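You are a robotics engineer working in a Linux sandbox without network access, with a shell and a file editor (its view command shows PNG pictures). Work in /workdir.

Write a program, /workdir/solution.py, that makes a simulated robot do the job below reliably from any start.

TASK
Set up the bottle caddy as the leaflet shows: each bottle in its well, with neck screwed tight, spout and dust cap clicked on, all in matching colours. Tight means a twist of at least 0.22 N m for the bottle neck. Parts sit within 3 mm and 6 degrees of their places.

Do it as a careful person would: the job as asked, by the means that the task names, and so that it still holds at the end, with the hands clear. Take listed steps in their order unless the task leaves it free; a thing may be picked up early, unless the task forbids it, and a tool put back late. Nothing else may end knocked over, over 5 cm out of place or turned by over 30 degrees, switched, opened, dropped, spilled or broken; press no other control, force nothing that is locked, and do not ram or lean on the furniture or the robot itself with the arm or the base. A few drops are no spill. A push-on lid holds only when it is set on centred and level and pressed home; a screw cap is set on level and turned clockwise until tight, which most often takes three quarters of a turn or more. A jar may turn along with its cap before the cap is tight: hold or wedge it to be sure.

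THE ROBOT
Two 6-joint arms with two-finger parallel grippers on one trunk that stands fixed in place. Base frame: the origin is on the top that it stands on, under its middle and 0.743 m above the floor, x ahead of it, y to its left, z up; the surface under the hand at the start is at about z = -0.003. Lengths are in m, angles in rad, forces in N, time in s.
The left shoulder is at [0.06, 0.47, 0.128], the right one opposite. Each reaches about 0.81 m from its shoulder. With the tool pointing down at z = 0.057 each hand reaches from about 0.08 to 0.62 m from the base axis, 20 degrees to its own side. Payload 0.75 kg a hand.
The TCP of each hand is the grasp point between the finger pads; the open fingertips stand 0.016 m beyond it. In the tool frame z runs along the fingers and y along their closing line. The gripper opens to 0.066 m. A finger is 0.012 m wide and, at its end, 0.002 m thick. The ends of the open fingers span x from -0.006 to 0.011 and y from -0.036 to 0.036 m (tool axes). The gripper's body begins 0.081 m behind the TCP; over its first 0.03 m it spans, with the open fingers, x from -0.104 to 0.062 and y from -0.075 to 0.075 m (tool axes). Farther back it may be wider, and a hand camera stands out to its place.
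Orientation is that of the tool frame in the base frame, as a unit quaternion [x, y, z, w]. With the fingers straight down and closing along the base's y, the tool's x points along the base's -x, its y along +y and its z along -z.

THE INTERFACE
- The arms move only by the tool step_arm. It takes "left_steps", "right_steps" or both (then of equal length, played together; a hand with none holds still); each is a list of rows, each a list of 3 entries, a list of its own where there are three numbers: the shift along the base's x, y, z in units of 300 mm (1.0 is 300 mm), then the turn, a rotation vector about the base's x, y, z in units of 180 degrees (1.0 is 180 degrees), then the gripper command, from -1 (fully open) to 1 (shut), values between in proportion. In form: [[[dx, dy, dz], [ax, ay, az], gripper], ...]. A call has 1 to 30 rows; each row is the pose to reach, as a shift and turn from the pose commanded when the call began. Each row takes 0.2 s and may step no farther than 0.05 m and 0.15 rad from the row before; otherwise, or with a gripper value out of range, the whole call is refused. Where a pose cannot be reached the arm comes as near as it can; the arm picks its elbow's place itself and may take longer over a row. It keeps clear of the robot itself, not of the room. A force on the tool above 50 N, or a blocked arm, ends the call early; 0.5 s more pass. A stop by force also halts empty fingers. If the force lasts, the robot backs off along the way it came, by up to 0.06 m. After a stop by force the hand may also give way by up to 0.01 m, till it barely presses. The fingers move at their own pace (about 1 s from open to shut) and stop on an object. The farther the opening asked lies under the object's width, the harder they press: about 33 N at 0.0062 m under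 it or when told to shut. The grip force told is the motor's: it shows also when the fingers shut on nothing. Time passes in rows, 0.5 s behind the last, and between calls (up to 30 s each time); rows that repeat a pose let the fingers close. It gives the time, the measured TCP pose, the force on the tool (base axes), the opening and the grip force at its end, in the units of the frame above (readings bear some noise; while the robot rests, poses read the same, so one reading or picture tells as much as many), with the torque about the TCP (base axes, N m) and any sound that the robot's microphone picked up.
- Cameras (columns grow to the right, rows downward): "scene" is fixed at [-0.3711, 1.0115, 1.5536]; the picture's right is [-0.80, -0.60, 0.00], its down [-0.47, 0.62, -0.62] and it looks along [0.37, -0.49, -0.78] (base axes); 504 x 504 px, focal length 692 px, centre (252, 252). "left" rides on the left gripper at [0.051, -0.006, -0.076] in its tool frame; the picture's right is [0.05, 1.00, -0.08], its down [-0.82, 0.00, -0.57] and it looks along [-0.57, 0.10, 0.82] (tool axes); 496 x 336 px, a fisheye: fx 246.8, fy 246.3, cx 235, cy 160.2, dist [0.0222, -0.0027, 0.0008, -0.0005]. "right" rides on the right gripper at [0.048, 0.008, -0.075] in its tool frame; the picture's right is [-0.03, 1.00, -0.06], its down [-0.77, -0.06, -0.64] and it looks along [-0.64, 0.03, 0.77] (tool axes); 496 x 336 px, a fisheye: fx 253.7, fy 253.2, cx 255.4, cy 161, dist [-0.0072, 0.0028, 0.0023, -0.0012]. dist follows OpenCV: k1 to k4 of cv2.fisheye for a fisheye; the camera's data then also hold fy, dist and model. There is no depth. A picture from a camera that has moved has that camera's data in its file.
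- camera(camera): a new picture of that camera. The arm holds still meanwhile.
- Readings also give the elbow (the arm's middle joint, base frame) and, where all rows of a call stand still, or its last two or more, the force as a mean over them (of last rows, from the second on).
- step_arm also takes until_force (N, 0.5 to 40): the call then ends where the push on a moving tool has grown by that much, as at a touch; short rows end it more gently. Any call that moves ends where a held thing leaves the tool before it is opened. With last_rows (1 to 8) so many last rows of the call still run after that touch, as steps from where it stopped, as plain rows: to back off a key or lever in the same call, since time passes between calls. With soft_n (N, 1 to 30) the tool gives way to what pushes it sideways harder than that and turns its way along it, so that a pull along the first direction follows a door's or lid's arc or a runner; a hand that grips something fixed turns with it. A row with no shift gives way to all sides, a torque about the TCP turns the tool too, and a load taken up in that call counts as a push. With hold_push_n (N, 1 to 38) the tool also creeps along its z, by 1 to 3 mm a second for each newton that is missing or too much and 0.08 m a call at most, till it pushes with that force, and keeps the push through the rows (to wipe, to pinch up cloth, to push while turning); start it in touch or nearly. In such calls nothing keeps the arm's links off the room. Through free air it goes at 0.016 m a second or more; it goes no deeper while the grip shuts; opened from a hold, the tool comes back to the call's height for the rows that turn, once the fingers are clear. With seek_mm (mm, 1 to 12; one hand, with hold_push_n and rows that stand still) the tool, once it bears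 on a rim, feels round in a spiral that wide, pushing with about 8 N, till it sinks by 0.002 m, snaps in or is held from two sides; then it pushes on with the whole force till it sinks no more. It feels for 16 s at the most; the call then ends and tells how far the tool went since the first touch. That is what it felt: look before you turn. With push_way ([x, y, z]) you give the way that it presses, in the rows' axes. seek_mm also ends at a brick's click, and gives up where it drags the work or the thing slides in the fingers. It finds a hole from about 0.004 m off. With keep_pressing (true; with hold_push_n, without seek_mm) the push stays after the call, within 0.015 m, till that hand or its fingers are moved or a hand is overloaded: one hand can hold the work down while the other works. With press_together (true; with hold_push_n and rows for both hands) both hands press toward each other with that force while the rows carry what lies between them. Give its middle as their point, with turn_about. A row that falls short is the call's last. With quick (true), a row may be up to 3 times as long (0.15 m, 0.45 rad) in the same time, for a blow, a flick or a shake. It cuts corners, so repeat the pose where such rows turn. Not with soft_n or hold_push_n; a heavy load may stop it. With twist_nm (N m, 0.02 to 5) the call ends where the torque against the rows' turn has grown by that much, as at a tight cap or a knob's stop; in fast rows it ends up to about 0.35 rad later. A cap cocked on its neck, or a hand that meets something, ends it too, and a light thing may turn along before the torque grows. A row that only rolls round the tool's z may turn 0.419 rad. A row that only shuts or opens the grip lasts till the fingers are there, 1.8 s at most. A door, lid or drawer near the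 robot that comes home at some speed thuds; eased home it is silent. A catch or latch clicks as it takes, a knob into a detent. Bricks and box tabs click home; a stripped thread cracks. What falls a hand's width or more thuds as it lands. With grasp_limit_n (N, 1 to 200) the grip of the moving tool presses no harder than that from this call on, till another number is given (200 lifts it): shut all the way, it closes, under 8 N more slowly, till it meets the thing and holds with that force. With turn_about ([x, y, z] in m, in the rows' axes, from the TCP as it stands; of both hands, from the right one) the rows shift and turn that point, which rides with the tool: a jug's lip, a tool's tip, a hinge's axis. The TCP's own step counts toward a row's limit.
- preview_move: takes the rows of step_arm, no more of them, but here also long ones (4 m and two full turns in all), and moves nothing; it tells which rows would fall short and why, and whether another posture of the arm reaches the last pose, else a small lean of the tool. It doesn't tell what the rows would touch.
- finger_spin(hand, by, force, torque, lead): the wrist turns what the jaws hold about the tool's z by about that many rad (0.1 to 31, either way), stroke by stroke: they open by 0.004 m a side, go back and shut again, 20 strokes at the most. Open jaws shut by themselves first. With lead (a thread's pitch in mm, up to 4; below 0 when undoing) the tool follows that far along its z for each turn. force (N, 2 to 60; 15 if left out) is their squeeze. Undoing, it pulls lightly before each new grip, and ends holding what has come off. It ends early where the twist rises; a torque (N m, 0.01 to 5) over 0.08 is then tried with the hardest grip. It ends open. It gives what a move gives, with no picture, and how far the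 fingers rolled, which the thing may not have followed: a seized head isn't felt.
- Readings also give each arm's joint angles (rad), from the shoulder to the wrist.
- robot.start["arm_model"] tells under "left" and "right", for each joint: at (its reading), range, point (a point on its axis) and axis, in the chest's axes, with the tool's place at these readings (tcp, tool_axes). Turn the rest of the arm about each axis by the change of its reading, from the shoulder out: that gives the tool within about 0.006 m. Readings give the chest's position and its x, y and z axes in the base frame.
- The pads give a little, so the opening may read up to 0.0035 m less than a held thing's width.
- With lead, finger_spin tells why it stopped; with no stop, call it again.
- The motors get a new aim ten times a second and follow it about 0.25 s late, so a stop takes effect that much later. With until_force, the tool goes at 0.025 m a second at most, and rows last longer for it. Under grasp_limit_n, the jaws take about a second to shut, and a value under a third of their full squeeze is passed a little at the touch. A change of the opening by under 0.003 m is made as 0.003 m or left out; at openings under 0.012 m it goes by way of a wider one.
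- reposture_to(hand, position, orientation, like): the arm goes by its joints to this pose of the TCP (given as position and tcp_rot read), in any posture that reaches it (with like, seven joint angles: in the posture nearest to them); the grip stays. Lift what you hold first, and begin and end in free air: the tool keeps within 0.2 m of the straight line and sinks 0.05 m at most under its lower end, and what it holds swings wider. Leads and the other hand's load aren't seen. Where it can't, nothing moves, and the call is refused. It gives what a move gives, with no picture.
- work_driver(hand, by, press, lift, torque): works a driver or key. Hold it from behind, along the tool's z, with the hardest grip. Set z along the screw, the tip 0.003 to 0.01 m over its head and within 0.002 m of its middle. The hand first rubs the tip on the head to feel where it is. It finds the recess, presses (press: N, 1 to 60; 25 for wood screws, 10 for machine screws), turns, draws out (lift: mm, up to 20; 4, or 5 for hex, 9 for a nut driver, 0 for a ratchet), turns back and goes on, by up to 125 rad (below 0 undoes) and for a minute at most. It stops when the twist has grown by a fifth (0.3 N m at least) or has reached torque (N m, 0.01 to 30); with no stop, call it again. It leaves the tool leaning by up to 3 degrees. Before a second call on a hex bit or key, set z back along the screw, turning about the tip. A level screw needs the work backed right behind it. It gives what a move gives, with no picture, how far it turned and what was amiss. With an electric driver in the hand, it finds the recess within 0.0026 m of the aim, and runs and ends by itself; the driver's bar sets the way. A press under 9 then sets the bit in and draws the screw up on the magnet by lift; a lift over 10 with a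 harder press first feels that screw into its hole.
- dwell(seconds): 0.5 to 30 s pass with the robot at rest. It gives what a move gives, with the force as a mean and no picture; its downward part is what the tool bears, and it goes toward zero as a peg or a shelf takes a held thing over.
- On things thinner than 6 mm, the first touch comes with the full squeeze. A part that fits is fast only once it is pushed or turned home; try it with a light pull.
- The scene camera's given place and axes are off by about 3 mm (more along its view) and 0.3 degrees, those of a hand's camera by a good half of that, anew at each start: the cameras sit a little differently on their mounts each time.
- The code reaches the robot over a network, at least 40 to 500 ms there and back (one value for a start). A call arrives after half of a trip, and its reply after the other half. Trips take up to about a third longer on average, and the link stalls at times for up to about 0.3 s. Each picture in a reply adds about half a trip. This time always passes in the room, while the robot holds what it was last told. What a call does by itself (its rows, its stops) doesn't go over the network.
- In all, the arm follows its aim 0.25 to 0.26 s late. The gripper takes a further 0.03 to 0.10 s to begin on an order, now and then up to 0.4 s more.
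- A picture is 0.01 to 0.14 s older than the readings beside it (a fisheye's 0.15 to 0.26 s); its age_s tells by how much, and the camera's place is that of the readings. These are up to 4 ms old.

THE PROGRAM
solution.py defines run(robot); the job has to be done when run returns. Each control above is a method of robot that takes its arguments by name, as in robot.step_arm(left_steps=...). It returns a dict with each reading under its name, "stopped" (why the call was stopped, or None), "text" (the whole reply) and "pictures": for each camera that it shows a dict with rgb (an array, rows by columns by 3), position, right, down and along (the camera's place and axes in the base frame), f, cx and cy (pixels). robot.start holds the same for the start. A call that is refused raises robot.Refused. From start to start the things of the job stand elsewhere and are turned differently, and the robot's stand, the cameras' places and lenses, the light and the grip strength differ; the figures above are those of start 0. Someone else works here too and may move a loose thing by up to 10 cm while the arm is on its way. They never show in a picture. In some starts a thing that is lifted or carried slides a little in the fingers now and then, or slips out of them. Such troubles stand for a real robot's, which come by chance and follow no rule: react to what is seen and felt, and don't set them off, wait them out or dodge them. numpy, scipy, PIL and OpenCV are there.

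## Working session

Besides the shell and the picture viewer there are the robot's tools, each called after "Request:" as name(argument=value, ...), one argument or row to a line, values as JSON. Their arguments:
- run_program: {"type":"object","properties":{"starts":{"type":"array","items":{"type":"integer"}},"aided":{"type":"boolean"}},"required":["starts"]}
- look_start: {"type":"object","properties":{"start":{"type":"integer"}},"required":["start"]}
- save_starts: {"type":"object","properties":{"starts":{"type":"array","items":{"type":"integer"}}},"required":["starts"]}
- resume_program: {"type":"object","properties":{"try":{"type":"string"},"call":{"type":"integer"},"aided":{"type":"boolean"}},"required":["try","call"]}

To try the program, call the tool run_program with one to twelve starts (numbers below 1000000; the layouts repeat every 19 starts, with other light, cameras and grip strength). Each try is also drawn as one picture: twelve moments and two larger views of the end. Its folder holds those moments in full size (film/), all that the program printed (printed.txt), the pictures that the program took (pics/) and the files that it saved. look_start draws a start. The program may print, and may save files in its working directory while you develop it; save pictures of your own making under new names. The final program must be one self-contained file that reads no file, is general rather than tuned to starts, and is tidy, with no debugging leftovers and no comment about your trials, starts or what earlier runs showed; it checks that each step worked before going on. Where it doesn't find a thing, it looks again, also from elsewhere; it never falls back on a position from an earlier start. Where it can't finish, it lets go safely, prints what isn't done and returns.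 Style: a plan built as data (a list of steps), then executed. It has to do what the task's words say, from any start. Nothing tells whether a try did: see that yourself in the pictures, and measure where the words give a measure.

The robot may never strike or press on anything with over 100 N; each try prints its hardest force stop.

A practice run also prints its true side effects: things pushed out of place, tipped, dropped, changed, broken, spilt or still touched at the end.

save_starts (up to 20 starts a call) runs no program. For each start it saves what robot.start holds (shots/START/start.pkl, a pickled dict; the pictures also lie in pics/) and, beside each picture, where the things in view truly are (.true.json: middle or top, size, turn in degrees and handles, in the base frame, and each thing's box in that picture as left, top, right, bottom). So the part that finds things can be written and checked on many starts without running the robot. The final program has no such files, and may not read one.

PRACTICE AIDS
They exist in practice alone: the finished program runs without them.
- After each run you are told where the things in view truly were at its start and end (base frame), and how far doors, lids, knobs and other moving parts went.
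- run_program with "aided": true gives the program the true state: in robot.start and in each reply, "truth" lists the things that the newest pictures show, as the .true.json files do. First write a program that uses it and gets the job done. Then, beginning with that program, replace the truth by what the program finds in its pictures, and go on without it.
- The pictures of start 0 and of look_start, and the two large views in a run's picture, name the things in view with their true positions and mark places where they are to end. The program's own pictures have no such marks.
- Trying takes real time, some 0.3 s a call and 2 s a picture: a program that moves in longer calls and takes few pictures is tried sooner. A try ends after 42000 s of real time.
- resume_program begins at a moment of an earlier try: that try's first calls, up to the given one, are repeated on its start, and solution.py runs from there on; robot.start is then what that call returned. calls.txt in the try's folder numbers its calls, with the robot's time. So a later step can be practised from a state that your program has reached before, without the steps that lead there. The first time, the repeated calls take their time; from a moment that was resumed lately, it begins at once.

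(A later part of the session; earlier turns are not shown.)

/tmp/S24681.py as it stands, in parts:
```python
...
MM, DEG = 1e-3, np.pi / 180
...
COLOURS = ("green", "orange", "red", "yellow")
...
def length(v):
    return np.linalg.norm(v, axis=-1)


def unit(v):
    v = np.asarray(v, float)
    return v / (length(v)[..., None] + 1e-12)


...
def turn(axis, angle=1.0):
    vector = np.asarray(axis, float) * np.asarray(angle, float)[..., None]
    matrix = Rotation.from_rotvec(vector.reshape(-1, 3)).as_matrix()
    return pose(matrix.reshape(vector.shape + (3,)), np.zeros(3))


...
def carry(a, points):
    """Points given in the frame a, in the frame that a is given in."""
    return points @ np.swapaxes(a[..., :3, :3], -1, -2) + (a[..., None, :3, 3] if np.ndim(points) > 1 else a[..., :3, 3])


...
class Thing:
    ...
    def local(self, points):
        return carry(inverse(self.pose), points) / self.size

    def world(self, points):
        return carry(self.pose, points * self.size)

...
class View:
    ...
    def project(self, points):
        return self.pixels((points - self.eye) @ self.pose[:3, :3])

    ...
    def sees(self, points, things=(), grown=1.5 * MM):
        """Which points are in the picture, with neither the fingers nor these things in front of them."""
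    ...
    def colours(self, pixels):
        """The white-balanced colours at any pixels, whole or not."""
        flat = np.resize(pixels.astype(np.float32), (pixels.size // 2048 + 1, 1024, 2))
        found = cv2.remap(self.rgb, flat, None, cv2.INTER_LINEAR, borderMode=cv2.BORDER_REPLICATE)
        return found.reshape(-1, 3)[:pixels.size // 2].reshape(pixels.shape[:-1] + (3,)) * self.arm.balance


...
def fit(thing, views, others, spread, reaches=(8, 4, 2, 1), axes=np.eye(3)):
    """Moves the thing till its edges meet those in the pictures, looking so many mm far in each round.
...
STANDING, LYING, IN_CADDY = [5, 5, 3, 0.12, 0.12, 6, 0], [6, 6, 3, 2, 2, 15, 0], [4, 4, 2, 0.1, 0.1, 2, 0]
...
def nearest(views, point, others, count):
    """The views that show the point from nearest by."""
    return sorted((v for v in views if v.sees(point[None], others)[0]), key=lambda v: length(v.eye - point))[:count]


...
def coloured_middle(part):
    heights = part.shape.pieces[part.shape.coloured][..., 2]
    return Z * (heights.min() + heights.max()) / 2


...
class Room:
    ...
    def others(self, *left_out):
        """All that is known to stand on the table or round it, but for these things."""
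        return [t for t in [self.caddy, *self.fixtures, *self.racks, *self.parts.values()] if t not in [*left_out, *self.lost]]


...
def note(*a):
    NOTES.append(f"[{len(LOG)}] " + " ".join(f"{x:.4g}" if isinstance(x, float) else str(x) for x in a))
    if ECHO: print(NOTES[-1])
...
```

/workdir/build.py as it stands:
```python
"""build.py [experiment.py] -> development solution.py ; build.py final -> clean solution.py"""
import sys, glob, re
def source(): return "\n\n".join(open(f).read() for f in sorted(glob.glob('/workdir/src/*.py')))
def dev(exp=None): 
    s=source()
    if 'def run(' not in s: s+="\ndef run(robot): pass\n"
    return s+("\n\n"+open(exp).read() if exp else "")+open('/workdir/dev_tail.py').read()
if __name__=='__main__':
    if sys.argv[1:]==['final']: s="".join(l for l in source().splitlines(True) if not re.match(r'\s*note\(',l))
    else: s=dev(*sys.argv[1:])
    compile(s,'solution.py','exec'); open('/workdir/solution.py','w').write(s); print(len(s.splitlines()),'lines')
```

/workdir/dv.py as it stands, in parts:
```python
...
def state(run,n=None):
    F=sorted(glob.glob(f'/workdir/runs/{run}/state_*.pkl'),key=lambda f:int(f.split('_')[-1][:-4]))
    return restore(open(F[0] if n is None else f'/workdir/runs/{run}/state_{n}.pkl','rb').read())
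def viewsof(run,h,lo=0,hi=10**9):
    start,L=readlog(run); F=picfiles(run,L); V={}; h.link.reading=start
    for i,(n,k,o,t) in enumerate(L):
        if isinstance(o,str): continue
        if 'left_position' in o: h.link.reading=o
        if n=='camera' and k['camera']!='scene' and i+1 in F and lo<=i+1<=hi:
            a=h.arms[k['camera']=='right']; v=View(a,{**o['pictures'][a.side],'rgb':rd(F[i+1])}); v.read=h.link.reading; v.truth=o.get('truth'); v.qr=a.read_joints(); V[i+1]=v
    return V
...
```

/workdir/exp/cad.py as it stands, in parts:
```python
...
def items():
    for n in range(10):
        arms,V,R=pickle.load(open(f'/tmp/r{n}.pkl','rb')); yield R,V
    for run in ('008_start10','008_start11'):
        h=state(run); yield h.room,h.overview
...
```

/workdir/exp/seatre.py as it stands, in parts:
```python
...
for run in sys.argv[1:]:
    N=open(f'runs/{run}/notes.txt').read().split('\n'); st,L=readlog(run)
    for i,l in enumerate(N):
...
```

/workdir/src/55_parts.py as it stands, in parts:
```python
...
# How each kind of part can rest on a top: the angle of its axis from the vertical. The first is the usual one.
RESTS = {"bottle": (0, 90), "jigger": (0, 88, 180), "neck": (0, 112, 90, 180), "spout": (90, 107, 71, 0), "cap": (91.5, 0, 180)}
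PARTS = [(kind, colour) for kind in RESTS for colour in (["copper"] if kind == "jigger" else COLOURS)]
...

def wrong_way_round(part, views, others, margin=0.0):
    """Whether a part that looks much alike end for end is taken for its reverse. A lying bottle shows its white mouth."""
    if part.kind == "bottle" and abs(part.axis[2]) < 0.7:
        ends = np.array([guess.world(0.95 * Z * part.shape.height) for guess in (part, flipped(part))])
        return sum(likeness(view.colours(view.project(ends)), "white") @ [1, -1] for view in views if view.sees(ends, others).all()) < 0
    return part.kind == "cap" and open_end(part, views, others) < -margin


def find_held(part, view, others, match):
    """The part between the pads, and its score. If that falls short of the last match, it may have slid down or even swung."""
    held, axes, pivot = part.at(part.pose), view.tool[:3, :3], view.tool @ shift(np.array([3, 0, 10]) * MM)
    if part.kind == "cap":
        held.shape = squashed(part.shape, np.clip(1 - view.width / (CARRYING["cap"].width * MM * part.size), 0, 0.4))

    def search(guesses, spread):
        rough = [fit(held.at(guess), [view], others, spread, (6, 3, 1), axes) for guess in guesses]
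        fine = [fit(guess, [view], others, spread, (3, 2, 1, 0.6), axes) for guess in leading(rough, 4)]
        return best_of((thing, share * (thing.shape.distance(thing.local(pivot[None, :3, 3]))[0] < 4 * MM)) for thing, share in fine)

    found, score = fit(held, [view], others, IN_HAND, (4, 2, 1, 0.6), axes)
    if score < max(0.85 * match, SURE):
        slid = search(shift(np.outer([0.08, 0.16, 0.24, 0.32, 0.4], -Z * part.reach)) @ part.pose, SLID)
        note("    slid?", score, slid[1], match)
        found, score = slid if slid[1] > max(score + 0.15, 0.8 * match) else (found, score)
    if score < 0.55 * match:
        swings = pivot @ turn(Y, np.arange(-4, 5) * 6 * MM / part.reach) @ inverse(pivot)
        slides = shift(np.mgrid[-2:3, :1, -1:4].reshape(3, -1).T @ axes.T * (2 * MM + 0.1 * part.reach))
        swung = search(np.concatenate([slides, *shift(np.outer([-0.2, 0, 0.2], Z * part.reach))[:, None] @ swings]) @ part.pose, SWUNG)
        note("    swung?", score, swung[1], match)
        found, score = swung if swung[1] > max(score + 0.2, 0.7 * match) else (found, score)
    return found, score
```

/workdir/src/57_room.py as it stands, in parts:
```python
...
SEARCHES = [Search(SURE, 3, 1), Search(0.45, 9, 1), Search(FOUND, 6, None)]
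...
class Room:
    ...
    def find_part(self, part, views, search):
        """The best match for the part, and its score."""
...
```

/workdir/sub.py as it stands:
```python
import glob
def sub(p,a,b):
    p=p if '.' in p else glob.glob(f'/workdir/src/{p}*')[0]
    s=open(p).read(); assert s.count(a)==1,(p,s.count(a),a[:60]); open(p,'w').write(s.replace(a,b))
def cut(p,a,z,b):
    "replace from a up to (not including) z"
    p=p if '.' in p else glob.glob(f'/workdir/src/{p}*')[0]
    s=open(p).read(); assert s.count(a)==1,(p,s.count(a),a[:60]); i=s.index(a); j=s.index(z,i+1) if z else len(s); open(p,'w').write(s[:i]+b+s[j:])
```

View /workdir/v/a.png

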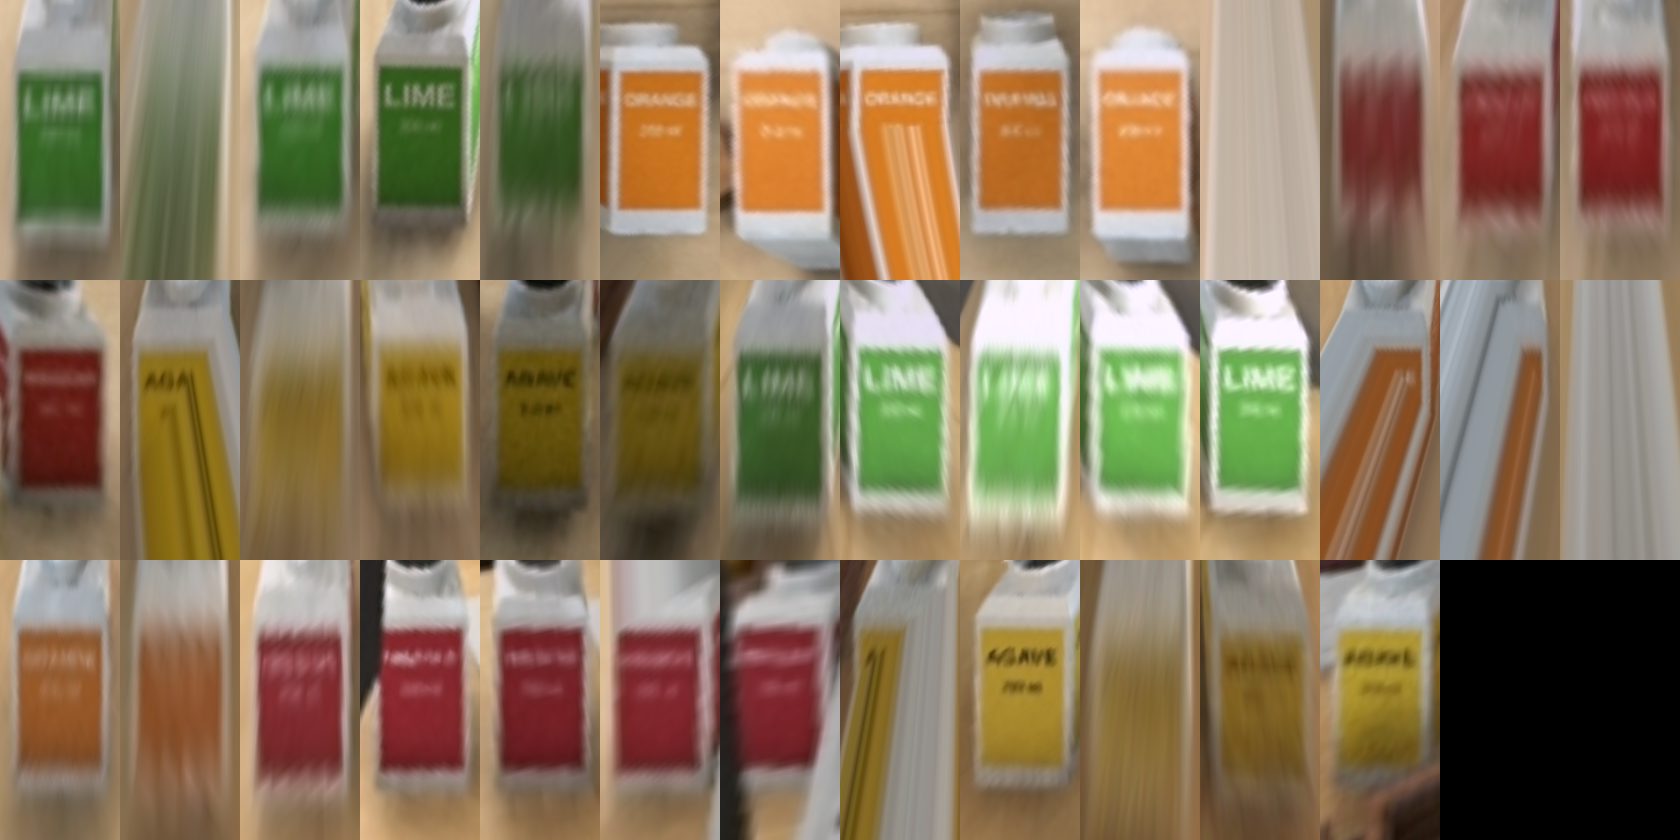

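```bash
cd /workdir && cat > /tmp/e.py <<'E'
from sub import *
cut('55','def wrong_way_round','def find_held','''def lettered_end(bottle, views, others):
    """Above 0 where the lettering of the labels is on the half toward the bottle's mouth, as it should be."""
    lines = [[23.9, y, z] for z in (43, 50, 57, 65, 72) for y in range(-12, 13, 3)]
    vote = 0.0
    for view, face in itertools.product(views, carry(turn(Z, np.arange(4) * np.pi / 2), np.multiply(lines, MM))):
        halves = np.array([bottle.world(face), bottle.world(face * [1, 1, -1] + 2 * coloured_middle(bottle))])
        pixels = view.project(halves).reshape(2, 5, -1, 2)
        faces_eye = unit(bottle.local(view.eye) - face.mean(0)) @ unit(face.mean(0) * [1, 1, 0]) > 0.25
        if faces_eye and length(np.diff(pixels, axis=1)).min() > 1.5 and view.sees(halves.reshape(-1, 3), others).all():
            vote += length([-0.5, 1, -1, 1, -0.5] @ np.log(view.colours(pixels).mean(2) + 10)) @ [1, -1]
    note("    lettered end", bottle, round(vote, 2))
    return vote


def wrong_way_round(part, views, others, margin=0.0):
    """Whether a part that looks much alike end for end is taken for its reverse."""
    test = {"bottle": lettered_end, "cap": open_end}.get(part.kind)
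    return test is not None and test(part, views, others) < -margin


''')
E
PYTHONPATH=. python3 /tmp/e.py; cat > exp/t1.py <<'E'
from dv import *
import re
S.ECHO=False
for d in sorted(glob.glob('runs/03[23]*')):
    run=d[5:]
    if not os.path.exists(d+'/notes.txt'): continue
    h=state(run); V=viewsof(run,h,0,500); sv=[v for k,v in V.items() if k<=69]
    a=[];b=[]
    for col in COLOURS:
        p=h.room.parts['bottle',col]; o=h.room.others(p)
        a.append(round(float(lettered_end(p,nearest(sv,p.centre,o,7),o)),2))
        ks=[int(l[1:l.index(']')]) for l in open(d+'/notes.txt') if f'refit {col} bottle' in l][:2]
        if all(k in V for k in ks):
            vs=[V[k] for k in ks]; f,s=fit(p,vs,o,LYING); b.append((round(float(lettered_end(f,vs,o)),2),round(float(s),2)))
    print(run,a,b)
E
./py exp/t1.py
```

```text
032_start34 [3.03, 0.51, -0.02, 2.93] [(0.0, 0.75), (0.0, 0.79), (0.0, 0.7), (0.0, 0.82)]
032_start35 [0.91, 4.17, 7.4, 4.83] [(2.78, 0.6), (0.0, 0.81), (0.0, 0.7), (1.46, 0.74)]
032_start36 [3.03, 5.21, 4.91, 3.27] [(0.0, 0.84), (0.0, 0.82), (0.0, 0.79), (1.1, 0.88)]
032_start37 [1.09, 0.78, 3.71, 2.07] [(0.0, 0.72), (0.0, 0.74), (2.73, 0.67), (1.4, 0.7)]
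032_start39 [1.65, 2.74, 3.77, 2.37] [(0.0, 0.8), (0.0, 0.85), (0.0, 0.83), (2.0, 0.73)]
032_start41 [2.8, 5.47, 6.18, 2.18] [(3.38, 0.66), (0.0, 0.81), (0.0, 0.78), (2.03, 0.72)]
032_start49 [0.98, 1.68, 5.04, 7.69] [(0.0, 0.74), (0.0, 0.82), (0.0, 0.71), (1.89, 0.64)]
033_start40 [6.49, 1.55, 4.17, 4.54] [(0.0, 0.74), (0.0, 0.83), (0.0, 0.65), (0.0, 0.85)]
033_start42 [6.99, 1.88, 6.92, 2.55] [(0.0, 0.77), (0.0, 0.72), (3.16, 0.61), (1.44, 0.69)]
033_start43 [5.71, 0.78, 4.04, 4.94] [(0.0, 0.73), (0.0, 0.81), (0.0, 0.84), (1.7, 0.65)]
033_start44 [2.63, 3.57, 9.97, 5.0] [(0.0, 0.78), (2.91, 0.71), (3.59, 0.71), (0.0, 0.68)]
033_start48 [6.17, 3.05, 6.93, 4.56] [(0.0, 0.79), (2.12, 0.66), (0.0, 0.81), (1.94, 0.72)]
033_start53 [2.52, 0.0, 0.56, 2.18] [(0.0, 0.72), (0.0, 0.79), (0.0, 0.73), (0.0, 0.82)]
033_start56 [6.36, 2.68, 6.75, 4.41] [(0.0, 0.8), (0.0, 0.75), (1.42, 0.61), (1.8, 0.75)]
033_start58 [1.02, 11.48, 3.05, 3.71] [(0.0, 0.72), (3.06, 0.86), (0.0, 0.79), (1.6, 0.69)]
```

```bash
cd /workdir && cat > /tmp/e.py <<'E'
from sub import *
sub('55','    vote = 0.0\n    for view, face','    vote = 0.15  # in doubt the bottle is as it was taken to be\n    for view, face')
sub('55','[1, 1, 0]) > 0.25','[1, 1, 0]) > 0.15')
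sub('55','"bottle": (0, 90),','"bottle": (0, 90, 180),')
E
PYTHONPATH=. python3 /tmp/e.py; sed -n 130,152p src/57_room.py; cat > exp/t1.py <<'E'
from dv import *
import re
run='033_start58'
for cp,lo,hi in((161,154,161),(438,438,506),(950,900,908),(1242,1242,1311)):
    h=state(run,cp); V=viewsof(run,h,lo,hi); vs=list(V.values()); p=h.room.parts['bottle','orange']
    print('==',cp,len(vs),[(t['centre'],t['yaw'],t['tilt']) for t in vs[-1].truth if t['name']=='orange bottle'])
    for s in (SEARCHES[0],SEARCHES[2]._replace(count=3)):
        h.room.blanks=[]
        f,sc=h.room.find_part(p,vs,s); print('->',sc,f and f.centre,f and f.axis)
E
./py exp/t1.py
```

```text
    def find_part(self, part, views, search):
        """The best match for the part, and its score."""
        found, best, others = None, 0.0, self.others(part)
        for tilt, lift in itertools.product(RESTS[part.kind][:search.rests], (PLATE, 0)):
            base = resting(part, tilt, 0, self.on_table(0.3 * X) + Z * lift)
            lying = 0 < tilt < 180
            yaws = np.arange(0, 360, 45) if lying else np.arange(0, 90, 30 if part.kind == "bottle" else 90)
            for move in sightings(base, views, others, search.count):
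                middle = move + base.world(coloured_middle(part))
                if best > SURE or lift and not self.over_plate(middle):
                    continue
                close, spread = nearest(views, middle, others, 7), [15, 15, 8, 4, 4, 40, 0] if lying else FLAT
                places = shift(self.on_table(middle) + Z * lift) @ turn(Z, yaws * DEG) @ shift(move - middle * [1, 1, 0] - Z * base.bottom)
                rough = [fit(part.at(place @ base.pose), close[:4], others, spread, (3 + part.reach / MM / 6, 5, 3)) for place in places]
                guess, score = best_of(fit(guess, close, others, spread, (5, 4, 3, 1)) for guess in leading(rough, 3))
                score *= colour_share(guess, close, others) * self.credit(guess.centre, others)
                note("      ", part, lift, guess.centre, len(close), score)
                found, best = best_of([(found, best), (guess, score)])
        if found and wrong_way_round(found, nearest(views, found.centre, others, 7), others):
            found = flipped(found)
        return found, best

== 161 3 [([0.072, 0.223, 0.02], 117.0, 90)]
[0]        orange bottle 0 [0.0798 0.2325 0.0489] 3 0.1937
[0]        orange bottle 0 [0.2878 0.0515 0.0408] 2 0.1415
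[0]        orange bottle 0 [0.228  0.3702 0.0456] 1 0.1145
[0]     lettered end orange bottle -0.01
-> 0.1937327156735442 [0.0798 0.2322 0.0324] [-0.0018 -0.0133 -0.9999]
[0]        orange bottle 0 [0.0798 0.2325 0.0489] 3 0.1937
[0]        orange bottle 0 [0.2878 0.0515 0.0408] 2 0.1415
[0]        orange bottle 0 [0.228  0.3702 0.0456] 1 0.1145
[0]        orange bottle 0.015 [0.2881 0.0497 0.0343] 0 0
[0]        orange bottle 0.015 [0.2483 0.3641 0.0418] 1 0.1241
[0]        orange bottle 0 [0.0747 0.232  0.0153] 3 0.279
[0]        orange bottle 0 [0.2616 0.3941 0.0166] 1 0.2121
[0]        orange bottle 0 [0.0735 0.2314 0.0484] 3 0.1319
[0]        orange bottle 0 [0.241  0.0609 0.0496] 2 0.0882
[0]        orange bottle 0 [0.2282 0.3393 0.0457] 1 0.06442
[0]     lettered end orange bottle -0.06
-> 0.2789935603277801 [0.0888 0.2406 0.0137] [ 0.8499  0.5176 -0.0982]
== 438 33 [([0.072, 0.223, 0.02], 117.0, 90)]
[0]        orange bottle 0 [0.1708 0.0355 0.0464] 0 0
[0]        orange bottle 0 [ 0.1809 -0.424   0.0463] 0 0
[0]        orange bottle 0 [0.0676 0.2305 0.0487] 6 0.122
[0]     lettered end orange bottle -0.79
-> 0.12199361722785207 [0.0677 0.2304 0.0322] [ 0.0065 -0.0033 -1.    ]
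[0]        orange bottle 0 [0.1708 0.0355 0.0464] 0 0
[0]        orange bottle 0 [ 0.1809 -0.424   0.0463] 0 0
[0]        orange bottle 0 [0.0676 0.2305 0.0487] 6 0.122
[0]        orange bottle 0 [0.0606 0.2282 0.0162] 6 0.4253
[0]        orange bottle 0 [ 0.3747 -0.4146  0.0194] 0 0
[0]        orange bottle 0 [ 0.1929 -0.431   0.019 ] 0 0
[0]        orange bottle 0.015 [ 0.3829 -0.3927  0.0611] 7 0.089
[0]        orange bottle 0 [0.1764 0.0307 0.0464] 0 0
[0]        orange bottle 0 [0.0741 0.2241 0.0463] 6 0.1141
[0]        orange bottle 0 [ 0.1777 -0.4131  0.0466] 6 0.03718
[0]     lettered end orange bottle 6.52
-> 0.42532595464212497 [0.0606 0.2282 0.0162] [-0.9394 -0.3423 -0.0201]
== 950 4 [([0.476, 0.216, 0.047], 90.0, 180)]
[0]        orange bottle 0.015 [ 0.2918 -0.1259  0.0617] 1 0.09069
[0]        orange bottle 0 [0.4707 0.2196 0.0573] 3 0.6918
[0]     lettered end orange bottle -3.3
-> 0.6917915417116659 [0.4708 0.2196 0.0407] [ 0.0082 -0.001  -1.    ]
[0]        orange bottle 0.015 [ 0.2918 -0.1259  0.0617] 1 0.09069
[0]        orange bottle 0 [0.4707 0.2196 0.0573] 3 0.6918
[0]     lettered end orange bottle -3.3
-> 0.6917915417116659 [0.4708 0.2196 0.0407] [ 0.0082 -0.001  -1.    ]
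== 1242 33 [([0.365, 0.396, 0.251], 90.0, 171)]
[0]        orange bottle 0.015 [ 0.3132 -0.0994  0.0609] 7 0.1574
[0]        orange bottle 0 [0.1703 0.0349 0.0464] 0 0
[0]        orange bottle 0 [ 0.1797 -0.4236  0.0463] 0 0
[0]        orange bottle 0 [ 0.3105 -0.0944  0.0466] 0 0
[0]     lettered end orange bottle 0.15
-> 0.15736518114245118 [ 0.3132 -0.0994  0.0609] [ 0.0189 -0.0035  0.9998]
[0]        orange bottle 0.015 [ 0.3132 -0.0994  0.0609] 7 0.1574
[0]        orange bottle 0 [0.1703 0.0349 0.0464] 0 0
[0]        orange bottle 0 [ 0.1797 -0.4236  0.0463] 0 0
[0]        orange bottle 0 [ 0.3105 -0.0944  0.0466] 0 0
[0]        orange bottle 0.015 [ 0.3168 -0.0935  0.0343] 0 0
[0]        orange bottle 0 [ 0.3367 -0.3057  0.0068] 7 0
[0]        orange bottle 0 [ 0.3728 -0.415   0.0194] 0 0
[0]        orange bottle 0 [0.1821 0.038  0.0191] 0 0
[0]        orange bottle 0.015 [ 0.373  -0.399   0.0606] 7 0.1403
[0]        orange bottle 0 [0.1755 0.0303 0.0464] 0 0
[0]        orange bottle 0 [ 0.1746 -0.4149  0.0445] 5 0.04048
[0]        orange bottle 0 [ 0.3156 -0.096   0.0464] 7 0.1682
[0]     lettered end orange bottle 0.2
-> 0.16823840163807316 [ 0.3156 -0.096   0.0464] [-0.0152 -0.001  -0.9999]
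```

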